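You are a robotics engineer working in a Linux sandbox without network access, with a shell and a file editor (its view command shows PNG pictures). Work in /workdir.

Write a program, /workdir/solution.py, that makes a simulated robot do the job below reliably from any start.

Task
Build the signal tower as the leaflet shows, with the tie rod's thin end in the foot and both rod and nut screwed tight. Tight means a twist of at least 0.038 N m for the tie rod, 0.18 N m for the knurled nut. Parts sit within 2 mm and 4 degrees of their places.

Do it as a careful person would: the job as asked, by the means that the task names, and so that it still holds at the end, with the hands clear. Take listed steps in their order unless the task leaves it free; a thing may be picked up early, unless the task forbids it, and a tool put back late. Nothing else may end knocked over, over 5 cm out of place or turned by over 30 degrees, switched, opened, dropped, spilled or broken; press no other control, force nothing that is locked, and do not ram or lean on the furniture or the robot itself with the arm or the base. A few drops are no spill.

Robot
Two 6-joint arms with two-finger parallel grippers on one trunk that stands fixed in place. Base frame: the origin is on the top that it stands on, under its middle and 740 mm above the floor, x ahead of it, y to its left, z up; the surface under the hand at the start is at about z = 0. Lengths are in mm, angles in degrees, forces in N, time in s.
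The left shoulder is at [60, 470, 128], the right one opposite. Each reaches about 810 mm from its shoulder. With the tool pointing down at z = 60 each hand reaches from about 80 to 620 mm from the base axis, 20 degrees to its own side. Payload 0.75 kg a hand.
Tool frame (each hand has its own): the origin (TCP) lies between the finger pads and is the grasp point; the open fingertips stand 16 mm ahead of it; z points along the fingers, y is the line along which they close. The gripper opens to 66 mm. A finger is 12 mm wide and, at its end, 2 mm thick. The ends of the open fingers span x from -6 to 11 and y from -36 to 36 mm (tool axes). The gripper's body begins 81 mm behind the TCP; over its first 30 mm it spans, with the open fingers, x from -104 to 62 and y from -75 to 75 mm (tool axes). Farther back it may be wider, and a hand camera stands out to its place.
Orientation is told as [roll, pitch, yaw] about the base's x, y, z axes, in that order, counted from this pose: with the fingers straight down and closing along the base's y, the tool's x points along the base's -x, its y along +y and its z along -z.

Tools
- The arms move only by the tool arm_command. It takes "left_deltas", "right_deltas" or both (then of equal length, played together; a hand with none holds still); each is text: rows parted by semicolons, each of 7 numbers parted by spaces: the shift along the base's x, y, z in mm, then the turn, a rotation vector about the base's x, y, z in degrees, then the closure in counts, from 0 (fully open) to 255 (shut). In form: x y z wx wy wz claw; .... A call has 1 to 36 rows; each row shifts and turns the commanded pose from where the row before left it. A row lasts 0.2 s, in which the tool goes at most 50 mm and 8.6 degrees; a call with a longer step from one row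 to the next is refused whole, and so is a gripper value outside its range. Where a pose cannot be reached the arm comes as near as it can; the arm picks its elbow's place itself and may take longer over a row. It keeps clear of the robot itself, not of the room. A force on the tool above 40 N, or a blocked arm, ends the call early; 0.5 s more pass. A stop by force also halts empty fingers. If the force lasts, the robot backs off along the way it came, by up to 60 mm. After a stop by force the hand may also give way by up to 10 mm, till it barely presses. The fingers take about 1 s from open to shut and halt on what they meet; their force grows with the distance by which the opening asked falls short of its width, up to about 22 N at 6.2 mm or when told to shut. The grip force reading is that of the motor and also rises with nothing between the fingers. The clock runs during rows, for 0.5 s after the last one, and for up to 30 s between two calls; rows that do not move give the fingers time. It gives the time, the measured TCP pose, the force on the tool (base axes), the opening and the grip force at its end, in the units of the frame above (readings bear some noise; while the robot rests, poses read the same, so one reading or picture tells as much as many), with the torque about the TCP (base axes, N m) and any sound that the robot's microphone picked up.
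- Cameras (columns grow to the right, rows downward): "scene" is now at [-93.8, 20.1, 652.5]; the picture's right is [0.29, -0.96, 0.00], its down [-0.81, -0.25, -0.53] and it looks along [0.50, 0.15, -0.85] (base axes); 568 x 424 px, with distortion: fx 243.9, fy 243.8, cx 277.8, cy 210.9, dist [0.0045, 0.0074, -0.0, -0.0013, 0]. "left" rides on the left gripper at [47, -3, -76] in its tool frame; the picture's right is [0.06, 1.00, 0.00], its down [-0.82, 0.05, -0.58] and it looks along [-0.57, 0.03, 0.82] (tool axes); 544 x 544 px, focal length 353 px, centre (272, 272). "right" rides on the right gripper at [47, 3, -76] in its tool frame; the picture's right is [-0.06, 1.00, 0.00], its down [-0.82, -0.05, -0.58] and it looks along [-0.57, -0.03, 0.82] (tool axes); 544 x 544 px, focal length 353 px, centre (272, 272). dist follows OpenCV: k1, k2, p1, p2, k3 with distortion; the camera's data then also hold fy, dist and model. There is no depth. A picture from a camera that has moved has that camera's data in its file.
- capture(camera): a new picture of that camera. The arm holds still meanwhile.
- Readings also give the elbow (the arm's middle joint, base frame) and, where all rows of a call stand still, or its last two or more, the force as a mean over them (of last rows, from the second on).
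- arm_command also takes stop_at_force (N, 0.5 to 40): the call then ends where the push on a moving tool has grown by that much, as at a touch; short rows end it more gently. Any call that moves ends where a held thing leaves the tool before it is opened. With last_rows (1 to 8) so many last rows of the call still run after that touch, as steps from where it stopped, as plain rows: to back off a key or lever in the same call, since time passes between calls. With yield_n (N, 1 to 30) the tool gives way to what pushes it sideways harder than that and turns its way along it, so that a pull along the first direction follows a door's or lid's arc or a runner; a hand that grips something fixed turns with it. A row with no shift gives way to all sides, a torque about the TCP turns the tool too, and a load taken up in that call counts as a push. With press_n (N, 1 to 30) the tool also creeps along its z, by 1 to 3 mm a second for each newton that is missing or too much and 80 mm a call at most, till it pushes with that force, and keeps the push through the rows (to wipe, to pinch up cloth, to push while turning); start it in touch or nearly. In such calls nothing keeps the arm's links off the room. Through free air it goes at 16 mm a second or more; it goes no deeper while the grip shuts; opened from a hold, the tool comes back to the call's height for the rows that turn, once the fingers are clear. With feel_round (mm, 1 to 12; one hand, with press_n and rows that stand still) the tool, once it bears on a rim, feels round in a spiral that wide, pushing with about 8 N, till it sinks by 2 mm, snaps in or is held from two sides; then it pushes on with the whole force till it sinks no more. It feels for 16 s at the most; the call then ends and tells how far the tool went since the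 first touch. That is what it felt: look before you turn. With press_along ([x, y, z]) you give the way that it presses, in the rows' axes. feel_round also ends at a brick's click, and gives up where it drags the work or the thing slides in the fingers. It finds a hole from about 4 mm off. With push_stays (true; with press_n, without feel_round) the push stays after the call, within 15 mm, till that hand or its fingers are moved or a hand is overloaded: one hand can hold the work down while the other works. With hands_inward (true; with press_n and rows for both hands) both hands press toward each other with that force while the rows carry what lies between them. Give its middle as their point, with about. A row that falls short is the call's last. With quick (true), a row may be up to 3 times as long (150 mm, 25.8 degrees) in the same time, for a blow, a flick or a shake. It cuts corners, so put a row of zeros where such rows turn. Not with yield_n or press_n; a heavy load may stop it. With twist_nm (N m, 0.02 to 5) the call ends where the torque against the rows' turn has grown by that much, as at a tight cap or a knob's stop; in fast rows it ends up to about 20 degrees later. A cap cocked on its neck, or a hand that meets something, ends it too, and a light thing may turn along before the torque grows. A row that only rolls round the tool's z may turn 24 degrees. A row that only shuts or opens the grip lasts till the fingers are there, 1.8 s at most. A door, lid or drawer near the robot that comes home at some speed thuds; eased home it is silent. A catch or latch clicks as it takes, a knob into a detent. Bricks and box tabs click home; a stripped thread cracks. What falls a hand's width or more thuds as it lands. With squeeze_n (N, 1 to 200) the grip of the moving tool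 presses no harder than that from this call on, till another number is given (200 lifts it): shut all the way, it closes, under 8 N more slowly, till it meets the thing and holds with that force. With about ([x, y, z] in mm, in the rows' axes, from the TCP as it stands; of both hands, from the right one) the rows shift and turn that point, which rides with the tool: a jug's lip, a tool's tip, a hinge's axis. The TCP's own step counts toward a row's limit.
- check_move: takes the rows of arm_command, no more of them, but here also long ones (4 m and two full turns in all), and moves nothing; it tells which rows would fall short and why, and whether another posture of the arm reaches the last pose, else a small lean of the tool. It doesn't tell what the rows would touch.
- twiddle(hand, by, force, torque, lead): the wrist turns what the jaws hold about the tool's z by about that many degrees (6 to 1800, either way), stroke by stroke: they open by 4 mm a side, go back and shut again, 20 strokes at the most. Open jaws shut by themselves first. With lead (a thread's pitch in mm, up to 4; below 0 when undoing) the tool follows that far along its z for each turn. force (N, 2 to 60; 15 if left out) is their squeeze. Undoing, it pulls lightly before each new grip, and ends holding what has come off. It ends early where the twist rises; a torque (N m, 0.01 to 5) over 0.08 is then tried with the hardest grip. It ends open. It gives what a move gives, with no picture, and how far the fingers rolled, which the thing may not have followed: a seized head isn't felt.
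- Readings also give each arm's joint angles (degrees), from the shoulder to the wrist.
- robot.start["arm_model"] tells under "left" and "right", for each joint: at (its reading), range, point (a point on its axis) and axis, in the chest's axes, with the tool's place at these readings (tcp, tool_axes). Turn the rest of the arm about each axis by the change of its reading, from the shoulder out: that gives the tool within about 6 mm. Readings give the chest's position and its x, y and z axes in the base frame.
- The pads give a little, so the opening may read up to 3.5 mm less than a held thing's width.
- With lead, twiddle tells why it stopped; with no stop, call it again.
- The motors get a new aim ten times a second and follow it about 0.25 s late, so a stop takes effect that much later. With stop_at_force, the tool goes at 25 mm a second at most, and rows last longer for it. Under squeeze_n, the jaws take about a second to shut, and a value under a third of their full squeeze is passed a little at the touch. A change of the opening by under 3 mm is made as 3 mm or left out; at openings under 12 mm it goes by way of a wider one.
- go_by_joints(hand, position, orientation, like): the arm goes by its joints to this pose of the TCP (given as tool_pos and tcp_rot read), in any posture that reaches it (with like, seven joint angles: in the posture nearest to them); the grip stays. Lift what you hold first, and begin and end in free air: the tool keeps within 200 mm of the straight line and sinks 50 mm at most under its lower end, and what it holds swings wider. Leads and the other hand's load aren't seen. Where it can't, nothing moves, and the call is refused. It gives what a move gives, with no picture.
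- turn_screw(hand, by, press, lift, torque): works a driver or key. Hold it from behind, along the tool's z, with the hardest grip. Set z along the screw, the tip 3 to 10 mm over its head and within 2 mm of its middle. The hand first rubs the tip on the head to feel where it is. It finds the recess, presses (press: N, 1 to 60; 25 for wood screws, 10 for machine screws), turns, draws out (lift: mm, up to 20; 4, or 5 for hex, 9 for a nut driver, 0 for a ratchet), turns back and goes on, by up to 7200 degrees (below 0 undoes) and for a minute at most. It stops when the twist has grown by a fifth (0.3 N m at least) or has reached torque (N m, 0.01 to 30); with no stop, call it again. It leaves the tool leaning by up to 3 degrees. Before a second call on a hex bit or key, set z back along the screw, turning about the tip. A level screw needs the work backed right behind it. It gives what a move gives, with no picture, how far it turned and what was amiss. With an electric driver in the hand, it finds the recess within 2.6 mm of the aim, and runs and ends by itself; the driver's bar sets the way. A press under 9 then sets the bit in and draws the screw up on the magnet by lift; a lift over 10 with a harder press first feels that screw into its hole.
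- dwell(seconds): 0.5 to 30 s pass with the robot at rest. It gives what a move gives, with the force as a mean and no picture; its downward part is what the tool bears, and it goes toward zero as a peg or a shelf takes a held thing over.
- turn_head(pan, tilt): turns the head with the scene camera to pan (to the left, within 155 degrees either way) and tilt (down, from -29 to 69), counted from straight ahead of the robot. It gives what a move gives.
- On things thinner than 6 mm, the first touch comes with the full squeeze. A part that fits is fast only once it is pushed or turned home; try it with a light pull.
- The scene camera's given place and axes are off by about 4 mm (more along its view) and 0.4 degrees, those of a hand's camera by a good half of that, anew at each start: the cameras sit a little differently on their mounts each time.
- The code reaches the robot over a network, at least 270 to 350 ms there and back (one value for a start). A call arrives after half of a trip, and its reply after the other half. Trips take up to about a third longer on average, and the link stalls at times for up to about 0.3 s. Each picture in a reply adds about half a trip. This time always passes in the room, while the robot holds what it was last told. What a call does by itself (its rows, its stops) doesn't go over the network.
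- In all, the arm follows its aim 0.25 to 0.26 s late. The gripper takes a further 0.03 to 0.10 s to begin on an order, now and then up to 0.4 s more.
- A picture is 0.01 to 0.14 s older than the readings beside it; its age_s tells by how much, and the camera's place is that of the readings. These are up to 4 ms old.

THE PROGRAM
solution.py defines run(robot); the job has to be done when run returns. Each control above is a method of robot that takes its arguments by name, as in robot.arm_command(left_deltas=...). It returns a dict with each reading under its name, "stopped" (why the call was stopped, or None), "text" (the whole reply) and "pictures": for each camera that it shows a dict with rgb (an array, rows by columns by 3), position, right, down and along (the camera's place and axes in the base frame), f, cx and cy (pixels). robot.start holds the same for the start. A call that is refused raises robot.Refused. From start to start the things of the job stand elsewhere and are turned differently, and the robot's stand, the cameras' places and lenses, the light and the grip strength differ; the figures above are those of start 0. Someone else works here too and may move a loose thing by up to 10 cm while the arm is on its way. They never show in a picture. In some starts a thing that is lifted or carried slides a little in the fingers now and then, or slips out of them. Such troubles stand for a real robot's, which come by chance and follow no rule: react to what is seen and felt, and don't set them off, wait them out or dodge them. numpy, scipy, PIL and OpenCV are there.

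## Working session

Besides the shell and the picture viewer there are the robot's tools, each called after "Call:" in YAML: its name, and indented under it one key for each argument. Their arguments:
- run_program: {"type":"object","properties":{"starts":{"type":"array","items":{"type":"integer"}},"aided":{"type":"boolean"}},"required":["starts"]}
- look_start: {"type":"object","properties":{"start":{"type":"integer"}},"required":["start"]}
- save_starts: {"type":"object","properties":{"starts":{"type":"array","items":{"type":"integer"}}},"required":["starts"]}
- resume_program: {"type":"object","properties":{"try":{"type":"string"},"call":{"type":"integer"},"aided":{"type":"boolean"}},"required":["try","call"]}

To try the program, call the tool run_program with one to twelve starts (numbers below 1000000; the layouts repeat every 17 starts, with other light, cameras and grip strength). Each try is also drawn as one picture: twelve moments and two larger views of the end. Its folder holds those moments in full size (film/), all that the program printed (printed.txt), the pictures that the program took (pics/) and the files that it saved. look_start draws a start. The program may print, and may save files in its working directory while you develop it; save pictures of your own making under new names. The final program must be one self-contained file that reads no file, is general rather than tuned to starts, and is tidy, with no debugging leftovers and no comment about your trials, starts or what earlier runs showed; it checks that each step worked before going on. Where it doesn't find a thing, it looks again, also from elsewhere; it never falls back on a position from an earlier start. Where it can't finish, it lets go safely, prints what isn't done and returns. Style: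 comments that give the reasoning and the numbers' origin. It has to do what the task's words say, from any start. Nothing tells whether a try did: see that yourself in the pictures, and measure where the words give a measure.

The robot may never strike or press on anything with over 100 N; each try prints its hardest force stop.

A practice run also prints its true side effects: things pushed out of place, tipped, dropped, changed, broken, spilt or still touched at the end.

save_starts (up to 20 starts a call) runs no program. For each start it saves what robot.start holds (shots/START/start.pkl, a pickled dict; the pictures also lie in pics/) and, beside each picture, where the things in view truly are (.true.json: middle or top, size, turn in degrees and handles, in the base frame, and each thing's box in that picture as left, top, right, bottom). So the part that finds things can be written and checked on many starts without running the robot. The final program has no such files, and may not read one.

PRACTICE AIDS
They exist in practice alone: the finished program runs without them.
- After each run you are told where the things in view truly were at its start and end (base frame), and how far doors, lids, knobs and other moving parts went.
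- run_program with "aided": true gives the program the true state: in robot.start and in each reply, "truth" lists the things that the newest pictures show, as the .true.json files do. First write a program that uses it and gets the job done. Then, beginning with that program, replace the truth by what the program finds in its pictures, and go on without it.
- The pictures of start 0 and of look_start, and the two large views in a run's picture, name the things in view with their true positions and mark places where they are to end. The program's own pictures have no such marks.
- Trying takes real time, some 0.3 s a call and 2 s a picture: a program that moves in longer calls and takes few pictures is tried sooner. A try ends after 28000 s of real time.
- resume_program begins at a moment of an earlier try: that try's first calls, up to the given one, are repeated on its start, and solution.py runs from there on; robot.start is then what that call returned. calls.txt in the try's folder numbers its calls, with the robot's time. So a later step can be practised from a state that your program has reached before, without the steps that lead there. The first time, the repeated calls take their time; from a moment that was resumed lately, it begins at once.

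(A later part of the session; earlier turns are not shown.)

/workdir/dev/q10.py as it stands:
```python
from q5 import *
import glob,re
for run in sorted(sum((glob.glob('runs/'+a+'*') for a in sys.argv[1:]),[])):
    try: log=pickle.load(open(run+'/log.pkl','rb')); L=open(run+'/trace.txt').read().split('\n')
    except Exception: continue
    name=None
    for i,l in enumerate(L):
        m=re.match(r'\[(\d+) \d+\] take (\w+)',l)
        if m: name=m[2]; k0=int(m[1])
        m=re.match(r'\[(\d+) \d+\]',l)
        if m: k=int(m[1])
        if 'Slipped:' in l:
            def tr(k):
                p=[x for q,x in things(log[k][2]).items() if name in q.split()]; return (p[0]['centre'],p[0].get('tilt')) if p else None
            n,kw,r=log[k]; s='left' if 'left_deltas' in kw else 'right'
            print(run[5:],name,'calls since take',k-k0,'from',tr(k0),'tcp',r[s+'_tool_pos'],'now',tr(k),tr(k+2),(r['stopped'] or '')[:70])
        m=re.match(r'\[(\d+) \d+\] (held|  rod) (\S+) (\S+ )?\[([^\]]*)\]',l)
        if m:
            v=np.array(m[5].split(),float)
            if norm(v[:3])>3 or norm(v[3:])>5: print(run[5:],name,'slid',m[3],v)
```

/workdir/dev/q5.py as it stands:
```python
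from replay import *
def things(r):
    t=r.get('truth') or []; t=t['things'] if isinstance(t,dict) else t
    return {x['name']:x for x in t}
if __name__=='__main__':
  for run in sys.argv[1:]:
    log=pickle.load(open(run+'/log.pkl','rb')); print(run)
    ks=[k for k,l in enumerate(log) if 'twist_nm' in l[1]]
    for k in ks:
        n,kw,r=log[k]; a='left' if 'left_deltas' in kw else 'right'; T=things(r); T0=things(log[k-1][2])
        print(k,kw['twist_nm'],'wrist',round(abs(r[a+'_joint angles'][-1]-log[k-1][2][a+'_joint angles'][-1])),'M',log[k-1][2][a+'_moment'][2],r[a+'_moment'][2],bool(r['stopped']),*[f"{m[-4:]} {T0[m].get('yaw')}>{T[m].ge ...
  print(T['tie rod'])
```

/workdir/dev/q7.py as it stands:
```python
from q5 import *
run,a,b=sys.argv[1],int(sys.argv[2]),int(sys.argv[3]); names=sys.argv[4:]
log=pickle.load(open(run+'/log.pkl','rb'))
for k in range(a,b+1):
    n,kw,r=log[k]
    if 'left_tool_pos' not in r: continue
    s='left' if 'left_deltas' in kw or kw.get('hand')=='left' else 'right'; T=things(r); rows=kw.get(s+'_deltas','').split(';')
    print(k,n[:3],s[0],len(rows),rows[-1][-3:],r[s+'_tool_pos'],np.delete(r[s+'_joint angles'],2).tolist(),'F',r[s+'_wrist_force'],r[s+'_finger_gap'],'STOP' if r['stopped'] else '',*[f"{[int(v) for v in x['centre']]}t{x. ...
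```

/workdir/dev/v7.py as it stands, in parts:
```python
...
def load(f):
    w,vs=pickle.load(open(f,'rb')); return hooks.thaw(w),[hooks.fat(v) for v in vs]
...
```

```bash
cd /workdir; grep -v "^  File\|^    [a-z~]\|^ *~\|^ *\^\|^$" runs/046_start87/trace.txt | sed -n 12,60p | cut -c1-200;  python3 dev/q7.py runs/046_start87 78 135 rod | cut -c1-170
```

```text
[74 125] confirm rod 0.57 [-0.4  0.   0. ] True
[74 125] found rod [ 106.1 -178.7   25. ] 90
[76 130]    settle [-1.7  1.2 -0.9]
[77 131]    settle [1.  0.4 1. ]
[78 133]    settle [ 0.9 -0.7  1.4]
[79 134]    settle [-1.7 -1.9 -1.4]
[80 135]    settle [-0.9 -0.1 -0.6]
[81 137] take rod [-0.6 -0.4 -0.8] 6.9 [ 32.7   5.6 129.7  42.8  34.7 -88.2]
[82 139] #### FAULT ['carry', 'rod', 0.8]
[87 151] Traceback (most recent call last):
tower.Slipped: the part slipped out of the fingers
[93 160] found blue [  33.2 -117.3   27. ] 1
[93 160] found nut [-40.3  92.   17.4] 6
[93 160] found white [ 85.4 126.9  27.9] 0
[97 170] found green [-99.2 176.4  24.9] 1
[97 170] found buzzer [-121.8 -274.3   24.5] 1
[97 170] found cover [-103.3 -136.7   20.6] 5
[101 180] found orange [ 36.3 225.9  27.8] 0
[112 206] found red [-97.4 317.   25.7] 1
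[156 293] found orange [ 37.  227.9  27.9] 1
[156 293] found white [ 84.8 130.   26.7] 0
[162 309] found blue [  32.7 -117.4   25.2] 0
[162 309] found buzzer [-122.5 -274.3   26. ] 179
[162 309] found cover [-103.3 -137.6   19.2] 1
[168 323] found rod [384.4 473.5   4. ] 90
[172 329] found rod [385.3 537.2   4. ] 90
[174 335] Traceback (most recent call last):
tower.Failed: the left arm was stopped on its way: stopped in row 13 (left hand): the force on the tool passed its limit at 42 N (the readings are from after the stop); the commanded pose is now the m
[180 343] found rod [384.6 598.5   4. ] 90
[181 347] Traceback (most recent call last):
tower.Failed: the left arm was stopped on its way: stopped in row 4 (left hand): the force on the tool passed its limit at 40 N (the readings are from after the stop); the commanded pose is now the me
[186 357] found orange [ 37.9 227.7  27. ] 1
[186 357] found rod [384.5 426.1   4. ] 90
[187 364] Traceback (most recent call last):
tower.Failed: the left arm was stopped on its way: stopped in row 6 (left hand): the force on the tool passed its limit at 43 N (the readings are from after the stop); the commanded pose is now the me
[192 369] found rod [383.9 517.    4. ] 90
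[196 376] found rod [384.7 402.1   4. ] 90
[200 381] found rod [384.6 569.2   4. ] 90
[201 383] Traceback (most recent call last):
tower.Failed: the left arm was stopped on its way: stopped in row 3 (left hand): the force on the tool passed its limit at 49 N (the readings are from after the stop); the commanded pose is now the me
[206 390] found rod [384.7 228.6   4. ] 90
[207 392] Traceback (most recent call last):
tower.Failed: the left arm was stopped on its way: stopped in row 6 (left hand): the force on the tool passed its limit at 40 N (the readings are from after the stop); the commanded pose is now the me
[212 398] found rod [385.8 151.1   4. ] 90
[213 402] Traceback (most recent call last):
tower.Failed: the left arm was stopped on its way: stopped in row 3 (left hand): the force on the tool passed its limit at 47 N (the readings are from after the stop); the commanded pose is now the me
[218 408] found rod [383.3 591.3   4. ] 90
[222 414] found rod [385.1 385.9   4. ] 90
[223 417] Traceback (most recent call last):
78 arm r 2 139 [316.1, -212.1, 30.0] [33.0, 5.9, 129.6, 42.3, 34.8, -87.7] F [-2.2, -1.3, 1.1] 29.9  [316, -208, 25]t90
79 arm r 2 139 [318.7, -211.0, 32.9] [32.9, 5.7, 129.3, 42.6, 34.8, -88.0] F [1.7, 1.0, -0.7] 29.9  [316, -208, 25]t90
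80 arm r 2 139 [317.9, -212.8, 32.1] [32.8, 5.6, 129.6, 42.4, 34.7, -87.8] F [2.8, 2.2, -0.6] 29.9  [316, -208, 25]t90
81 arm r 2 255 [317.6, -212.5, 32.3] [32.8, 5.6, 129.6, 42.6, 34.7, -88.0] F [0.2, -0.8, 0.5] 6.9  [316, -208, 25]t90
82 arm r 5 255 [315.5, -210.6, 100.3] [33.0, -3.0, 124.1, 32.8, 46.4, -74.7] F [0.0, 0.4, -3.5] 6.9  [315, -208, 92]t90
83 arm r 24 255 [231.7, -59.6, 179.3] [48.9, 1.2, 116.0, 67.8, 49.3, 66.5] F [-2.7, -3.6, -2.2] 6.9  [228, -53, 176]t15
84 go_ r 1  [231.7, -59.0, 179.9] [49.0, 1.2, 115.9, 67.9, 49.3, 66.7] F [0.8, 0.1, -1.6] 6.9  [228, -53, 176]t15
85 arm r 2 147 [231.1, -58.7, 180.5] [49.0, 1.2, 115.9, 68.2, 49.4, 66.5] F [0.2, 0.3, 0.5] 27.8  [192, -36, 66]t66
86 dwe r 1  [231.2, -58.7, 180.6] [49.0, 1.2, 115.9, 68.2, 49.5, 66.5] F [0.7, 0.4, -0.7] 27.8  [220, -44, 53]t66
87 arm r 2 255 [230.7, -58.2, 181.6] [49.0, 1.2, 115.9, 68.5, 49.6, 66.4] F [-0.4, 0.2, 0.2] 0.0  [220, -44, 53]t66
88 arm r 2 0 0 [230.3, -58.4, 181.5] [49.0, 1.2, 115.9, 68.3, 49.8, 66.6] F [0.6, -0.6, -0.7] 66.0  [220, -44, 53]t66
89 go_ r 1  [230.3, -58.4, 181.6] [49.0, 1.2, 115.8, 68.3, 49.8, 66.6] F [1.1, 0.5, 0.5] 66.0  [220, -44, 53]t66
90 arm r 10 8 0 [328.0, -101.5, 248.5] [39.3, 5.9, 87.4, 37.4, 72.5, 122.3] F [-3.9, -3.2, -2.3] 66.0  [220, -44, 53]t66
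91 go_ r 1  [328.0, -101.8, 248.6] [39.3, 5.9, 87.3, 37.2, 72.6, 122.6] F [-1.9, -1.7, -1.4] 66.0  [220, -44, 53]t66
92 dwe r 1  [328.1, -101.7, 248.8] [39.3, 5.9, 87.3, 37.2, 72.6, 122.6] F [-0.3, -1.8, -1.6] 66.0  [220, -44, 53]t66
94 arm r 22 8 0 [93.3, -128.8, 233.3] [77.9, 14.0, 75.5, 12.7, 117.3, 31.7] F [-1.0, -5.7, -1.7] 66.0  [220, -44, 53]t66
95 go_ r 1  [93.4, -128.7, 234.4] [77.9, 14.0, 75.2, 12.7, 117.5, 31.6] F [0.4, -0.2, -1.0] 66.0  [220, -44, 53]t66
96 dwe r 1  [93.4, -128.6, 234.4] [77.9, 14.0, 75.2, 12.8, 117.5, 31.6] F [0.3, -0.3, -1.0] 66.0  [220, -44, 53]t66
98 arm r 17 7 0 [176.2, 93.8, 241.7] [74.9, 21.0, 65.9, 11.7, 58.9, 119.7] F [-2.1, -5.4, -3.2] 66.0  [220, -44, 53]t66
99 go_ r 1  [176.4, 94.6, 241.7] [74.9, 21.1, 65.7, 11.6, 58.9, 119.8] F [1.0, 5.1, 0.8] 66.0  [220, -44, 53]t66
100 dwe r 1  [176.4, 94.6, 241.7] [74.9, 21.1, 65.7, 11.6, 58.9, 119.8] F [2.2, 4.2, -0.1] 66.0  [220, -44, 53]t66
102 arm r 29 5 0 [283.4, -186.1, 240.8] [65.0, 10.8, 79.2, -25.8, 108.4, -64.0] F [1.9, 4.4, 0.6] 66.0  [220, -44, 53]t66
103 go_ r 1  [283.4, -186.3, 240.8] [65.0, 10.8, 79.2, -25.9, 108.5, -64.0] F [0.2, -0.3, -0.4] 66.0  [220, -44, 53]t66
104 dwe r 1  [283.4, -186.4, 240.9] [65.0, 10.8, 79.2, -25.9, 108.5, -64.0] F [0.4, -0.3, -0.5] 66.0  [220, -44, 53]t66
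106 arm r 11 6 0 [354.2, -443.4, 237.9] [5.4, -24.8, 114.7, -0.3, 70.5, -63.8] F [2.8, 1.0, 1.7] 66.0  [220, -44, 53]t66
107 go_ r 1  [354.3, -443.1, 237.7] [5.2, -24.9, 114.8, 0.0, 70.3, -63.8] F [-1.1, 1.3, 0.4] 66.0  [220, -44, 53]t66
108 go_ l 1  [354.2, 444.5, 238.2] [5.1, -25.0, 114.9, -0.3, 70.2, -77.3] F [0.1, 0.4, 0.1] 66.0  [220, -44, 53]t66
109 arm l 24 4 0 [247.9, 182.7, 245.0] [43.8, 8.7, 81.3, 24.5, 110.4, 79.8] F [-3.4, 3.9, -1.3] 66.0  [220, -44, 53]t66
110 go_ l 1  [247.2, 182.7, 245.3] [43.9, 8.8, 81.2, 24.5, 110.7, 80.0] F [-1.5, 0.2, 0.1] 66.0  [220, -44, 53]t66
111 dwe r 1  [354.3, -443.4, 237.8] [5.2, -24.9, 114.8, 0.0, 70.3, -63.9] F [0.3, 0.8, 0.2] 66.0  [220, -44, 53]t66
113 arm l 9 4 0 [181.1, 44.8, 238.1] [53.8, 2.3, 101.3, 56.5, 67.2, 112.1] F [3.1, -3.4, 1.2] 66.0  [220, -44, 53]t66
114 go_ l 1  [180.6, 44.9, 238.4] [53.8, 2.2, 101.5, 56.8, 67.1, 112.2] F [-0.2, -0.1, -0.5] 66.0  [220, -44, 53]t66
115 dwe r 1  [354.3, -443.6, 237.9] [5.1, -24.9, 114.8, 0.0, 70.3, -63.9] F [-0.3, 0.8, 0.1] 66.0  [220, -44, 53]t66
117 arm l 13 4 0 [354.4, 445.1, 238.2] [4.8, -24.9, 114.7, 0.1, 70.4, 111.9] F [4.5, -0.4, 1.1] 66.0  [220, -44, 53]t66
118 go_ l 1  [354.9, 445.7, 238.1] [4.8, -25.0, 114.8, -0.1, 70.0, 112.3] F [2.4, 0.2, 1.6] 66.0  [220, -44, 53]t66
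119 arm r 17 0 0 [330.7, -381.0, 234.3] [1.5, 4.3, 93.4, 26.9, 115.4, 24.2] F [-4.5, 1.0, -2.2] 66.0  [220, -44, 53]t66
120 go_ r 1  [330.7, -380.9, 234.6] [1.5, 4.4, 93.3, 27.0, 115.5, 24.3] F [-0.5, 0.1, -1.6] 66.0  [220, -44, 53]t66
121 dwe r 1  [330.7, -381.0, 234.6] [1.5, 4.4, 93.3, 27.0, 115.5, 24.3] F [-1.1, 1.0, -1.3] 66.0  [220, -44, 53]t66
123 arm r 10 9 0 [354.2, -443.5, 237.2] [5.1, -24.8, 114.8, 0.0, 70.3, 24.2] F [3.1, -0.1, 1.9] 66.0  [220, -44, 53]t66
124 go_ r 1  [354.2, -443.6, 237.1] [5.1, -24.8, 114.9, 0.0, 70.3, 24.2] F [0.2, 0.1, -0.7] 66.0  [220, -44, 53]t66
125 arm l 15 8 0 [125.6, 361.6, 241.4] [7.6, -35.2, 129.3, 33.2, 115.2, 45.6] F [1.4, 0.0, 2.5] 66.0  [220, -44, 53]t66
126 go_ l 1  [124.9, 362.0, 241.7] [7.5, -35.2, 129.3, 33.2, 115.4, 45.2] F [1.3, -1.2, 1.1] 66.0  [220, -44, 53]t66
127 dwe r 1  [354.3, -443.6, 237.5] [5.1, -24.8, 114.8, 0.0, 70.3, 24.2] F [-0.9, 0.0, -0.6] 66.0  [220, -44, 53]t66
129 arm l 25 2 0 [305.2, 306.1, 264.5] [56.1, -16.3, 106.8, -34.1, 89.6, -65.2] F [-2.2, 3.2, -1.8] 66.0  [220, -44, 53]t66
130 go_ l 1  [305.5, 305.9, 264.5] [56.1, -16.2, 106.8, -34.2, 89.6, -65.2] F [-1.4, 0.2, -2.4] 66.0  [220, -44, 53]t66
131 dwe r 1  [354.4, -443.7, 237.9] [5.1, -24.9, 114.7, 0.0, 70.3, 24.2] F [0.3, -0.4, -0.6] 66.0  [220, -44, 53]t66
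133 arm l 10 8 0 [353.8, 443.9, 237.5] [5.4, -25.0, 115.0, -0.5, 70.1, -65.1] F [3.2, -0.3, 1.6] 66.0  [220, -44, 53]t66
134 go_ l 1  [353.9, 444.1, 237.4] [5.2, -25.0, 115.0, -0.3, 70.1, -65.1] F [-0.9, -1.0, -0.9] 66.0  [220, -44, 53]t66
135 arm r 16 6 0 [125.1, -155.5, 211.2] [64.1, 15.6, 84.5, 26.8, 118.8, 11.9] F [-2.4, -3.6, -2.4] 66.0  [220, -44, 53]t66
```

View /workdir/runs/046_start87/film.png

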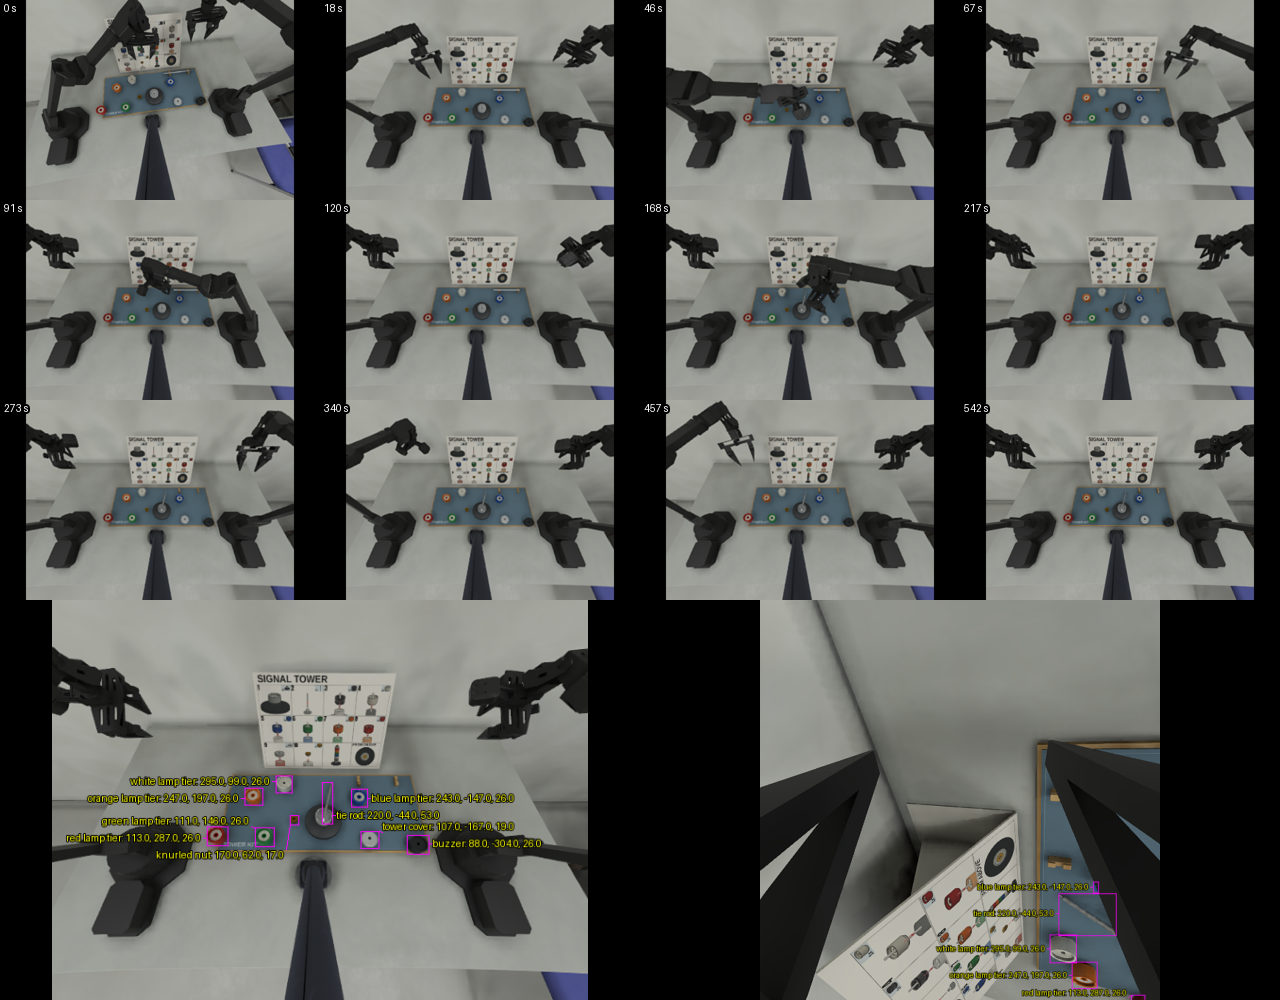

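```bash
cd /workdir; for s in 83 88 89 90; do echo == $s; grep  "take\|Slipped:\|held\|confirm" runs/046_start$s/trace.txt | grep -v raise | cut -c1-130; done; python3 dev/q7.py runs/046_start89 105 125 rod | cut -c1-170; python3 dev/q10.py 045_start84; for s in 415 727; do grep -n "arm_command" runs/040_start$s/calls.txt | head -2 | cut -c1-200; done
```

```text
== 83
[77 129] confirm rod 0.57 [-0.  0. -0.] True
[80 136] take rod [-0.6 -1.4  0.9] 7.0 [ 24.9  19.1 108.9  36.4  45.5 -93.8]
tower.Slipped: the part slipped out of the fingers
[129 227] confirm rod 0.71 [-0.5 -0.  -0. ] True
[132 234] take rod [1.5 0.3 0.9] 7.0 [ 40.3  25.   94.6   0.3  62.2 -55. ]
[135 237] held 0.82 [-0.2 -0.2 -0.2 -0.3 -0.6  0. ]
[151 261] confirm rod 0.56 [-0.3 -0.  -0. ] True
[158 273] take rod [-0.4  0.   0.6] 7.0 [ 25.2  19.4 108.3  36.1  46.  -92.7]
== 88
[77 132] confirm rod 0.58 [-0.4  0.   0. ] True
[80 138] take rod [ 0.4 -0.6 -0.1] 7.0 [ 17.6  16.6 113.2  38.6  47.2 -95.2]
tower.Slipped: the part slipped out of the fingers
[114 210] confirm rod 0.57 [-0.1  0.   0. ] True
[117 217] take rod [-0.4  1.   0.2] 6.7 [ 17.8  15.7 114.5  39.   45.4 -95.7]
tower.Slipped: the part slipped out of the fingers
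[158 303] confirm rod 0.69 [-0.1 -0.  -0. ] True
[161 309] take rod [ 0.2  0.9 -0.2] 7.0 [ 35.   16.2 106.7  -5.9  49.8 -49.7]
[164 312] held 0.74 [-0.4 -0.1  0.2 -0.  -0.4 -0. ]
[180 336] confirm rod 0.58 [-0.5 -0.   0. ] True
[183 342] take rod [-0.4  0.5 -0.3] 7.0 [ 17.5  16.6 113.   38.2  47.6 -94.9]
== 89
[74 130] confirm rod 0.58 [0.2 0.  0. ] True
[78 138] take rod [ 1.2 -0.4 -0.2] 6.9 [ 31.1   6.9 127.8  44.2  39.2 -91.2]
tower.Slipped: the part slipped out of the fingers
[115 209] confirm rod 0.7 [ 4. -0.  0.] False
[125 229] confirm rod 0.73 [ 2.1 -0.  -0. ] True
[129 237] take rod [-0.4 -1.1  0.2] 3.7 [ 43.9  11.2 116.4   3.   53.9 133.7]
tower.Slipped: the part slipped out of the fingers
[162 304] confirm rod 0.73 [-6.9  0.   0. ] False
[172 322] confirm rod 0.77 [-3.  0. -0.] True
[178 332] take rod [ 0.5 -0.4  0.7] 3.8 [ 44.7  10.8 117.2   2.8  53.6 134.5]
tower.Slipped: the part slipped out of the fingers
[203 381] confirm rod 0.74 [-2.9  0.   0. ] True
[207 389] take rod [ 1.4 -0.7  0.7] 3.7 [ 45.2  11.7 115.8   1.9  53.9 -44.1]
tower.Slipped: the part slipped out of the fingers
[240 451] confirm rod 0.57 [ 0.3 -0.   0. ] True
[244 459] take rod [-0.9  0.   0.2] 6.9 [ 30.2   6.  129.4  45.7  37.7 -93.1]
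tower.Slipped: the part slipped out of the fingers
[273 522] confirm rod 0.58 [-0.4 -0.  -0. ] True
[277 530] take rod [ 1.3 -1.2 -0.9] 6.9 [ 30.2   6.2 128.6  44.6  39.6 -92.6]
== 90
[73 121] confirm rod 0.56 [-0.2 -0.  -0. ] True
[82 135] take rod [-0.1 -0.9 -0.8] 7.0 [ 35.4  27.4  94.2  35.   46.7 -73.2]
tower.Slipped: the part slipped out of the fingers
[127 228] confirm rod 0.69 [-0.1 -0.   0. ] True
[130 234] take rod [1.3 0.4 0.9] 7.0 [ 52.2  37.6  72.    3.3  71.3 -36.1]
[133 238] held 0.73 [ 0.4  0.5 -0.3  0.3 -0.4  0. ]
[149 262] confirm rod 0.56 [-0.1 -0.  -0. ] True
[157 274] take rod [2.  0.8 1. ] 7.0 [ 35.5  27.5  94.4  35.5  46.8 -73.4]
105 arm l 22 3 0 [177.3, 339.1, 216.7] [24.5, -25.5, 121.5, 21.2, 102.5, 23.8] F [2.2, -0.7, 1.8] 65.9  [305, -213, 29]t90
106 go_ l 1  [177.0, 339.1, 216.7] [24.5, -25.5, 121.5, 21.3, 102.5, 23.8] F [-0.7, 1.6, -0.6] 65.9  [305, -213, 29]t90
107 dwe r 1  [354.5, -445.4, 238.5] [4.6, -24.9, 114.7, 0.3, 70.4, -38.8] F [0.6, -0.2, 0.2] 65.4  [305, -213, 29]t90
109 arm l 9 1 0 [354.7, 444.1, 237.0] [5.1, -24.8, 114.9, -0.1, 70.1, 24.5] F [-3.6, -0.8, -1.9] 65.9  [305, -213, 29]t90
110 go_ l 1  [354.9, 444.3, 237.2] [5.1, -24.7, 114.8, -0.1, 70.3, 24.3] F [1.4, -0.4, 0.9] 65.9  [305, -213, 29]t90
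111 arm r 2 139 [354.4, -445.3, 238.5] [4.6, -24.9, 114.7, 0.3, 70.4, -38.8] F [-0.2, -0.6, -1.0] 30.6  [305, -213, 29]t90
112 arm r 9 139 [302.2, -206.6, 87.2] [46.0, 6.7, 109.5, 2.7, 65.5, -44.0] F [-3.3, -2.8, 0.4] 30.6  [305, -213, 29]t90
113 go_ r 1  [302.2, -206.7, 87.2] [46.0, 6.7, 109.5, 2.7, 65.5, -44.0] F [1.8, 1.6, -1.7] 30.6  [305, -213, 29]t90
114 dwe r 1  [302.1, -206.7, 87.3] [46.0, 6.7, 109.5, 2.7, 65.5, -44.0] F [0.7, 1.3, -1.1] 30.6  [305, -213, 29]t90
116 arm r 2 0 0 [302.1, -206.7, 87.4] [46.0, 6.6, 109.5, 2.7, 65.6, -44.0] F [0.7, 0.1, -0.5] 65.4  [305, -213, 29]t90
117 arm r 7 2 0 [324.0, -238.8, 150.9] [50.8, 4.8, 101.1, -17.2, 82.6, -67.6] F [0.4, 0.4, -2.5] 65.4  [305, -213, 29]t90
118 go_ r 1  [323.9, -238.6, 151.4] [50.9, 4.7, 101.1, -17.3, 82.6, -67.6] F [1.1, 0.2, -1.3] 65.4  [305, -213, 29]t90
119 dwe r 1  [323.9, -238.6, 151.4] [50.9, 4.7, 101.1, -17.3, 82.6, -67.6] F [0.5, -0.1, -0.2] 65.4  [305, -213, 29]t90
121 arm r 2 139 [324.0, -238.3, 151.6] [50.9, 4.7, 101.1, -17.3, 82.5, -67.6] F [-0.2, 1.0, 0.0] 30.6  [305, -213, 29]t90
122 arm r 32 139 [302.5, -222.7, 87.2] [44.2, 4.8, 112.0, 2.7, 64.9, 133.9] F [0.6, 0.9, 0.4] 30.6  [305, -213, 29]t90
123 go_ r 1  [302.3, -222.8, 87.2] [44.2, 4.8, 112.0, 2.7, 64.9, 133.9] F [0.3, 0.9, -0.2] 30.6  [305, -213, 29]t90
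124 dwe r 1  [302.3, -222.8, 87.3] [44.2, 4.8, 112.0, 2.7, 64.9, 133.9] F [1.1, 0.7, -0.7] 30.6  [305, -213, 29]t90
045_start84 green calls since take 2 from ([213.0, 404.0, 22.0], 18) tcp [217.8, 410.8, 100.9] now ([209.0, 484.0, 17.0], 0) ([209.0, 484.0, 17.0], 0) stopped in row 1 (left hand): the held thing left the tool; the comman
2:2 4.9 s arm_command
5:5 10.1 s arm_command
2:2 4.9 s arm_command
5:5 9.8 s arm_command
```

```bash
cd /workdir; python3 dev/q7.py runs/046_start88 114 121 rod | cut -c1-170; echo; python3 dev/q7.py runs/046_start89 128 132 rod | cut -c1-170; echo;  python3 dev/q7.py runs/046_start89 240 248 rod | cut -c1-170; python3 - <<'E'
import sys,glob,pickle
for run in sorted(glob.glob('/workdir/runs/0[34]*')):
    try: log=pickle.load(open(run+'/log.pkl','rb'))
    except Exception: continue
    for k,(n,kw,r) in enumerate(log):
        if r.get('stopped') and 'left the tool' in r['stopped']: print(run[-14:],k,r['left_finger_gap'],r['right_finger_gap'],r['stopped'][:60], r['time_s']-log[k-1][2].get('time_s',0))
E
```

```text
115 arm r 3 139 [415.4, -259.6, 63.5] [18.0, 12.1, 112.5, 36.0, 50.2, -90.5] F [-0.4, -0.2, 1.4] 30.0  [414, -258, 25]t90
116 arm r 6 139 [416.7, -261.5, 32.0] [17.8, 15.7, 114.5, 38.9, 45.4, -95.6] F [0.9, 1.2, 1.4] 30.0  [414, -258, 25]t90
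117 arm r 2 255 [416.6, -261.7, 31.8] [17.8, 15.7, 114.5, 38.9, 45.4, -95.6] F [-0.1, 1.1, -0.3] 6.7  [415, -258, 25]t90
118 arm r 5 255 [414.7, -261.4, 101.1] [17.9, 8.3, 109.6, 32.9, 55.8, -86.4] F [-0.5, 0.4, -3.6] 6.7  [414, -258, 94]t90
119 arm r 2 255 [417.4, -246.3, 100.9] [19.9, 9.6, 107.7, 32.6, 55.4, -84.2] F [-4.1, -1.7, -1.2] 6.7  [416, -243, 94]t90
120 arm r 2 147 [417.1, -245.4, 101.4] [19.9, 9.6, 107.6, 32.8, 55.7, -84.2] F [2.3, 0.5, -0.4] 27.7  [414, -243, 25]t90
121 dwe r 1  [417.1, -245.5, 101.4] [19.9, 9.6, 107.6, 32.8, 55.7, -84.2] F [2.6, 0.6, -1.1] 27.7  [414, -243, 25]t90

128 arm r 2 139 [305.5, -221.8, 27.8] [43.9, 11.2, 116.4, 3.0, 53.9, 133.7] F [3.0, 2.5, -1.3] 30.6  [305, -213, 29]t90
129 arm r 2 255 [305.4, -221.8, 27.9] [43.9, 11.2, 116.5, 3.0, 53.9, 133.7] F [0.0, -0.1, 0.3] 3.7  [306, -213, 29]t90
130 arm r 5 255 [305.4, -223.5, 96.3] [43.7, 4.3, 110.7, 2.8, 66.7, 133.8] F [0.4, -0.7, -3.0] 3.7  [306, -215, 97]t90
131 arm r 2 0 0 [305.9, -222.6, 96.7] [43.7, 4.3, 110.7, 2.8, 66.5, 133.8] F [2.1, 1.9, 0.1] 65.4  [301, -215, 29]t90
132 go_ r 1  [305.6, -222.9, 96.8] [43.7, 4.2, 110.7, 2.8, 66.6, 133.8] F [-1.6, -1.9, -1.4] 65.4  [301, -215, 29]t90

241 arm r 3 139 [319.6, -219.0, 66.0] [30.3, 1.4, 127.1, 39.2, 42.8, -84.7] F [1.3, 0.6, 1.6] 29.6  [315, -215, 25]t90
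242 arm r 6 139 [317.6, -216.5, 33.3] [30.6, 6.2, 129.3, 45.2, 37.9, -92.7] F [0.7, 0.4, 1.3] 29.6  [315, -215, 25]t90
243 arm r 2 139 [319.8, -218.3, 33.8] [30.2, 6.0, 129.4, 45.3, 37.5, -92.7] F [3.1, 2.1, -1.5] 29.6  [315, -215, 25]t90
244 arm r 2 255 [320.1, -217.9, 34.2] [30.2, 6.0, 129.5, 45.7, 37.6, -93.1] F [-0.2, -0.4, -0.1] 6.9  [317, -215, 25]t90
245 arm r 5 255 [320.0, -218.8, 99.1] [29.9, -2.4, 124.3, 36.1, 48.4, -80.6] F [-0.9, -0.1, -2.4] 0.0 STOP [315, -216, 25]t90
246 arm r 2 0 0 [320.2, -219.7, 99.5] [29.9, -2.5, 124.3, 35.9, 48.4, -80.6] F [0.8, -0.3, 0.0] 65.9  [315, -216, 25]t90
247 go_ r 1  [319.8, -220.1, 99.3] [29.9, -2.5, 124.3, 35.7, 48.5, -80.5] F [0.6, -0.3, -0.8] 65.9  [315, -216, 25]t90
248 arm r 13 9 0 [253.3, -276.6, 236.7] [67.5, -8.6, 105.7, -32.2, 101.2, -46.2] F [0.3, 0.0, -1.8] 65.9  [315, -216, 25]t90
ns/036_start45 213 14.2 66.0 stopped in row 5 (left hand): the held thing left the tool;  1.6999999999999886
ns/038_start34 489 0.0 41.9 stopped in row 10 (left hand): the held thing left the tool; 3.2999999999999545
ns/038_start34 531 0.0 41.9 stopped in row 1 (left hand): the held thing left the tool;  1.5
ns/038_start34 579 0.0 41.9 stopped in row 1 (left hand): the held thing left the tool;  1.2000000000000455
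ns/038_start34 634 0.0 41.9 stopped in row 1 (left hand): the held thing left the tool;  1.7999999999999545
ns/038_start37 443 65.8 0.0 stopped in row 16 (right hand): the held thing left the tool 4.399999999999977
ns/038_start37 476 65.8 0.0 stopped in row 1 (right hand): the held thing left the tool; 1.2000000000000455
ns/038_start43 578 0.0 42.1 stopped in row 16 (left hand): the held thing left the tool; 4.2000000000000455
ns/038_start44 458 0.0 42.3 stopped in row 15 (left hand): the held thing left the tool; 4.100000000000023
ns/038_start44 485 0.0 42.3 stopped in row 1 (left hand): the held thing left the tool;  1.7999999999999545
ns/038_start44 549 0.0 42.3 stopped in row 1 (left hand): the held thing left the tool;  1.099999999999909
ns/038_start44 600 0.0 42.3 stopped in row 1 (left hand): the held thing left the tool;  1.5
ns/038_start44 641 0.0 42.3 stopped in row 1 (left hand): the held thing left the tool;  1.3999999999998636
ns/038_start44 692 0.0 42.3 stopped in row 1 (left hand): the held thing left the tool;  1.099999999999909
ns/038_start44 721 0.0 42.3 stopped in row 10 (left hand): the held thing left the tool; 3.099999999999909
ns/038_start47 457 0.0 42.4 stopped in row 16 (left hand): the held thing left the tool; 4.600000000000023
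ns/038_start47 488 0.0 42.4 stopped in row 1 (left hand): the held thing left the tool;  1.7000000000000455
ns/038_start47 535 0.0 42.4 stopped in row 1 (left hand): the held thing left the tool;  1.2000000000000455
ns/038_start49 449 65.5 0.0 stopped in row 16 (right hand): the held thing left the tool 4.5
ns/041_start57 429 28.7 65.9 stopped in row 5 (left hand): the held thing left the tool;  1.900000000000091
s/041_start727 275 12.6 65.9 stopped in row 5 (left hand): the held thing left the tool;  2.0
ns/045_start84 312 0.0 66.0 stopped in row 1 (left hand): the held thing left the tool;  1.2999999999999545
ns/046_start88 81 66.1 0.0 stopped in row 5 (right hand): the held thing left the tool; 1.8000000000000114
ns/046_start89 245 65.9 0.0 stopped in row 5 (right hand): the held thing left the tool; 1.6999999999999886
```

```bash
cd /workdir; ls; ls src dev; wc -l src/*.py; cat src/10_base.py src/20_arm.py
```

```text
dev
pics
runs
shots
solution.py
src
start0
dev:
D.pkl
G.pkl
__pycache__
audit.py
build.sh
c1.py
c2.py
c3.py
c4.py
c5.py
c6.py
d0.py
d1.py
d2.py
d3.py
d4.py
d5.py
d6.py
d7.py
d8.py
d9.py
e1.py
e2.py
e3.py
e4.py
e5.py
e6.py
e7.py
e8.py
e9.py
e_desc.py
e_t1.py
e_t2.py
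ed.py
entry_q.pkl
faults.json
faults.py
final.py
final.sh
g1.py
go.py
h1.py
harness.py
hooks.py
j1.py
j2.py
j3.py
kin.py
leaf_all.png
lib.py
lint.py
lp.py
m1.py
mont.py
n1.py
n2.py
n3.py
n4.py
o1.py
o2.py
old_job.py
pic.py
plot.py
q1.py
q10.py
q2.py
q3.py
q4.py
q5.py
q6.py
q7.py
q8.py
q9.py
r1.py
r2.py
r3.py
r4.py
r5.py
replay.py
rerun.py
resume.txt
s1.py
s2.py
s3.py
s4.py
s5.py
s6.py
s7.py
s8.py
s9.py
show.py
solution_v1.py
stub.sh
t1.py
t2.py
t3.py
t4.py
t5.py
t6.py
t7.py
t8.py
t9.py
tower.py
v0.py
v1.py
v10.py
v7.py
v8.py
v9.py
vis0.py
w1.py
w2.py
w3.py
w4.py
w5.py
w6.py
w7.py
x1.py
x2.py
x3.py
x4.py

src:
10_base.py
20_arm.py
30_view.py
35_kit.py
37_find.py
40_room.py
50_robot.py
60_survey.py
70_job.py
   119 src/10_base.py
   133 src/20_arm.py
   278 src/30_view.py
   138 src/35_kit.py
   177 src/37_find.py
   126 src/40_room.py
   256 src/50_robot.py
   226 src/60_survey.py
   483 src/70_job.py
  1936 total
"""Build the signal tower: tie rod, buzzer, five lamp tiers, cover and knurled nut.

The arms read several degrees off and the fits are a fraction of a millimetre, so the program
first calibrates each arm against the kit's board with its hand camera, then finds every part by
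fitting its known outline to the pictures, and looks again before each grasp and each fit.

Lengths are in mm, angles in degrees. Poses are 4 x 4 matrices in the base frame.
"""
import collections
import contextlib
import copy
import functools
import itertools

import cv2
import numpy as np
from scipy.spatial.distance import cdist
from scipy.spatial.transform import Rotation
from hooks import trace, keep, mark  # dev
import traceback  # dev

X, Y, Z = np.eye(3)


class Failed(Exception):
    """A step did not work; the text tells which."""


class Slipped(Failed):
    """A part has left the fingers."""


# ---------------------------------------------------------------------------------- geometry

def norm(v):
    return np.linalg.norm(v, axis=-1)


def unit(v):
    return v / np.maximum(norm(v), 1e-12)[..., None]


def wrap(degrees):
    return (degrees + 180) % 360 - 180


def angle(a, b):
    return np.degrees(np.arccos(np.clip((unit(a) * unit(b)).sum(-1), -1, 1)))


def turn(axis, degrees):
    """Poses that turn about the x, y or z axis (0, 1, 2); degrees may be an array."""
    a = np.radians(degrees)
    i, j = (axis + 1) % 3, (axis + 2) % 3
    T = np.tile(np.eye(4), np.shape(a) + (1, 1))
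    T[..., i, i] = T[..., j, j] = np.cos(a)
    T[..., j, i] = np.sin(a)
    T[..., i, j] = -np.sin(a)
    return T


def shift(p):
    T = np.tile(np.eye(4), np.shape(p)[:-1] + (1, 1))
    T[..., :3, 3] = p
    return T


def twist(v):
    """Poses from six numbers each: a shift and a rotation vector."""
    v = np.asarray(v, float)
    T = shift(v[..., :3])
    T[..., :3, :3] = Rotation.from_rotvec(v[..., 3:], degrees=True).as_matrix()
    return T


def untwist(T):
    return np.concatenate([T[..., :3, 3], Rotation.from_matrix(T[..., :3, :3]).as_rotvec(degrees=True)], -1)


def apply(T, points):
    return points @ np.swapaxes(T[..., :3, :3], -1, -2) + T[..., None, :3, 3]


def origin(T):
    return T[..., :3, 3]


def axis_of(T):
    return T[..., :3, 2]


def along(point, direction):
    """A pose at the point with its z along the direction, turned no more than that takes."""
    w = np.cross(Z, direction)
    w = unit(w) if norm(w) > 1e-9 else X
    return twist(np.r_[point, w * angle(Z, direction)])


def between(A, B, steps):
    """The poses on the straight way from A to B, both included."""
    return A @ twist(np.linspace(0, 1, steps + 1)[:, None] * untwist(inv(A) @ B))


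def circle(count):
    a = np.arange(count) * 2 * np.pi / count
    return np.c_[np.cos(a), np.sin(a), 0 * a]


def cylinder_hull(pose, radius, low, high):
    return apply(pose, np.r_[circle(24) * radius + low * Z, circle(24) * radius + high * Z])


def jacobian(function, x):
    """The function's value at x and its derivatives, by finite differences."""
    value = function(x)
    return value, np.stack([(function(x + d * 1e-3) - value) / 1e-3 for d in np.eye(len(x))], -1)


inv = np.linalg.inv


# ---------------------------------------------------------------------------------- the arms

# Links and joint ranges are those of robot.start["arm_model"].
SHOULDER = np.array([60.0, 470.0, 128.0])
UPPER_ARM = np.array([59.55, 0.0, 300.0])
FOREARM, HAND = 300.0, 199.7
JOINT_MIN = np.array([-175, -104, 2, -175, -105, -175])
JOINT_MAX = np.array([175, 70, 178, 175, 126, 175])
POINTING_DOWN = turn(1, 180)                    # the pose from which orientations are counted

# What is unknown about an arm, with its expected size: six joint offsets, the shift and lean of
# its base (which also take up the scene camera's error) and the seat of its camera.
ARM_SPREAD = np.array([1.5, 1.5, 1.5, 3, 3, 3, 9, 9, 3, .3, .3, 2, 2, 2, .25, .25, .25])
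PICTURE_SPREAD = np.array([.35, .35, .35, .06, .06, .06])     # what that model leaves unexplained


def chain(q):
    """Elbow, wrist and tool poses for joint angles q, seen from the shoulder."""
    elbow = turn(2, q[..., 0]) @ turn(1, q[..., 1]) @ shift(UPPER_ARM) @ turn(1, q[..., 2])
    wrist = elbow @ shift(Z * FOREARM) @ turn(2, q[..., 3]) @ turn(1, q[..., 4])
    return elbow, wrist, wrist @ turn(2, q[..., 5]) @ shift(Z * HAND)


def solve_chain(T):
    """Joint angles for tool poses seen from the shoulder; NaN out of reach.

    Elbow up and wrist bent one way only: between two such postures the joints can move straight
    without passing the wrist's singularity.
    """
    w = origin(T) - axis_of(T) * HAND
    out, upper = np.hypot(w[..., 0], w[..., 1]), norm(UPPER_ARM)
    c = (norm(w) ** 2 - upper ** 2 - FOREARM ** 2) / (2 * upper * FOREARM)
    bend = np.arccos(np.where(np.abs(c) <= 1, c, np.nan))
    crank = np.arctan2(UPPER_ARM[0], UPPER_ARM[2])
    lean = np.arctan2(out, w[..., 2]) - np.arctan2(FOREARM * np.sin(bend), upper + FOREARM * c)
    q1, q2, q3 = np.degrees([np.arctan2(w[..., 1], w[..., 0]), lean - crank, bend + crank])
    W = turn(1, -q2 - q3) @ turn(2, -q1) @ T
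    q4, q5, q6 = np.degrees([np.arctan2(W[..., 1, 2], W[..., 0, 2]), np.arccos(np.clip(W[..., 2, 2], -1, 1)),
                             np.arctan2(W[..., 2, 1], -W[..., 2, 0])])
    return np.stack([q1, q2, q3, q4, q5, q6], -1)


def sag_and_friction(q):
    """How far the joints rest from their command, and the half width of their dead band.

    Both grow with gravity's torque (N m, from the link masses of this kind of arm); the factors
    are fitted to the difference between commanded and read angles.
    """
    elbow, wrist, _ = chain(q)
    masses = [(0.8, origin(elbow) * 0.65), (0.73, origin(elbow) + axis_of(elbow) * 186),
              (0.71, origin(wrist) + axis_of(wrist) * 92)]

    def torque(pivot, about, carried):
        return sum(9.81e-3 * m * (np.cross(p - pivot, -Z) * about).sum(-1) for m, p in carried)

    shoulder_t = torque(0, elbow[..., :3, 1], masses)
    elbow_t = torque(origin(elbow), elbow[..., :3, 1], masses[1:])
    roll_t = torque(origin(wrist), axis_of(elbow), masses[2:])
    one = np.ones_like(roll_t)
    sag = np.stack([0 * one, 0.18 * shoulder_t, 0.17 * elbow_t, 1.2 * roll_t, 0 * one, 0 * one], -1)
    band = np.stack([0.32 * one, 0.14 + 0.08 * np.abs(shoulder_t), 0.11 * elbow_t, 0.12 * one, 0.05 * one, 0.2 * one], -1)
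    return sag, band


class Arm:
    """One arm: where its readings put the tool, and where the tool truly is."""

    def __init__(self, name):
        self.name = name
        self.side = 1 if name == "left" else -1
        self.nominal_base = shift(SHOULDER * [1, self.side, 1])
        # The hand camera's seat (columns: right, down, along) as its pictures' data give it.
        right, ahead = unit(np.array([[0.06 * self.side, 0.9982, 0], [-0.5738, 0.0345 * self.side, 0.8183]]))
        self.nominal_seat = shift([47.0, -2.85 * self.side, -75.7])
        self.nominal_seat[:3, :3] = np.c_[right, unit(np.cross(ahead, right)), unit(ahead - right * (ahead @ right))]
        self.errors = np.zeros(len(ARM_SPREAD))
        self.covariance = np.diag(ARM_SPREAD ** 2)
        self.sightings = []
        self.q = self.command = self.gap = None
        self.command_known = False
        self.claw = 0
        self.load = None                        # the part it holds, posed in the tool frame

    def base(self, errors):
        return self.nominal_base @ twist(np.r_[errors[6:11], 0])

    def links(self, q):
        return [self.base(self.errors) @ T for T in chain(q + self.errors[:6])]

    def tool(self, q=None):
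        return self.links(self.q if q is None else q)[2]

    def seat(self, errors=None):
        return self.nominal_seat @ twist((self.errors if errors is None else errors)[11:])

    def camera(self, q, errors):
        return self.base(errors) @ chain(q + errors[:6])[2] @ self.seat(errors)

    def joints(self, T):
        """The readings at which the tool truly stands at T."""
        return wrap(solve_chain(inv(self.base(self.errors)) @ T) - self.errors[:6])

    def read_joints(self, T):
        """The joint angles behind a pose as the robot reports it."""
        return solve_chain(inv(self.nominal_base) @ T)

    def resting(self, q):
        """The command under which the arm rests at q, with each joint in the middle of its dead band."""
        return self.nominal_base @ chain(q - sag_and_friction(q)[0])[2]

    def expect_camera(self, q):
        """The camera's pose at q and that pose's covariance, in the camera's axes."""
        T = self.camera(q, self.errors)
        _, J = jacobian(lambda e: untwist(inv(T) @ self.camera(q, e)), self.errors)
        return T, J @ self.covariance @ J.T + np.diag(PICTURE_SPREAD ** 2)

    def learn(self, q, seen, information):
        """Add a picture whose camera pose was measured, and refit the errors to all of them."""
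        information = np.linalg.solve(np.eye(6) + information * PICTURE_SPREAD ** 2, information)
        values, vectors = np.linalg.eigh((information + information.T) / 2)
        self.sightings.append((q, inv(seen), (vectors * np.sqrt(np.maximum(values, 0))).T))
        qs, back, roots = map(np.array, zip(*self.sightings))
        for _ in range(4):
            r, J = jacobian(lambda e: (roots @ untwist(back @ self.camera(qs, e))[..., None])[..., 0], self.errors)
            H, g = np.diag(ARM_SPREAD ** -2), self.errors / ARM_SPREAD ** 2
            # A picture that disagrees with the rest by more than chance (6 degrees of freedom) counts less.
            left = r - J @ np.linalg.solve(H + np.einsum("nij,nik->jk", J, J), g + np.einsum("nij,ni->j", J, r))
            weight = 1 / (1 + (left ** 2).sum(1) / 12)
            H = H + np.einsum("n,nij,nik->jk", weight, J, J)
            self.errors = self.errors - np.linalg.solve(H, g + np.einsum("n,nij,ni->j", weight, J, r))
        self.covariance = inv(H)
```

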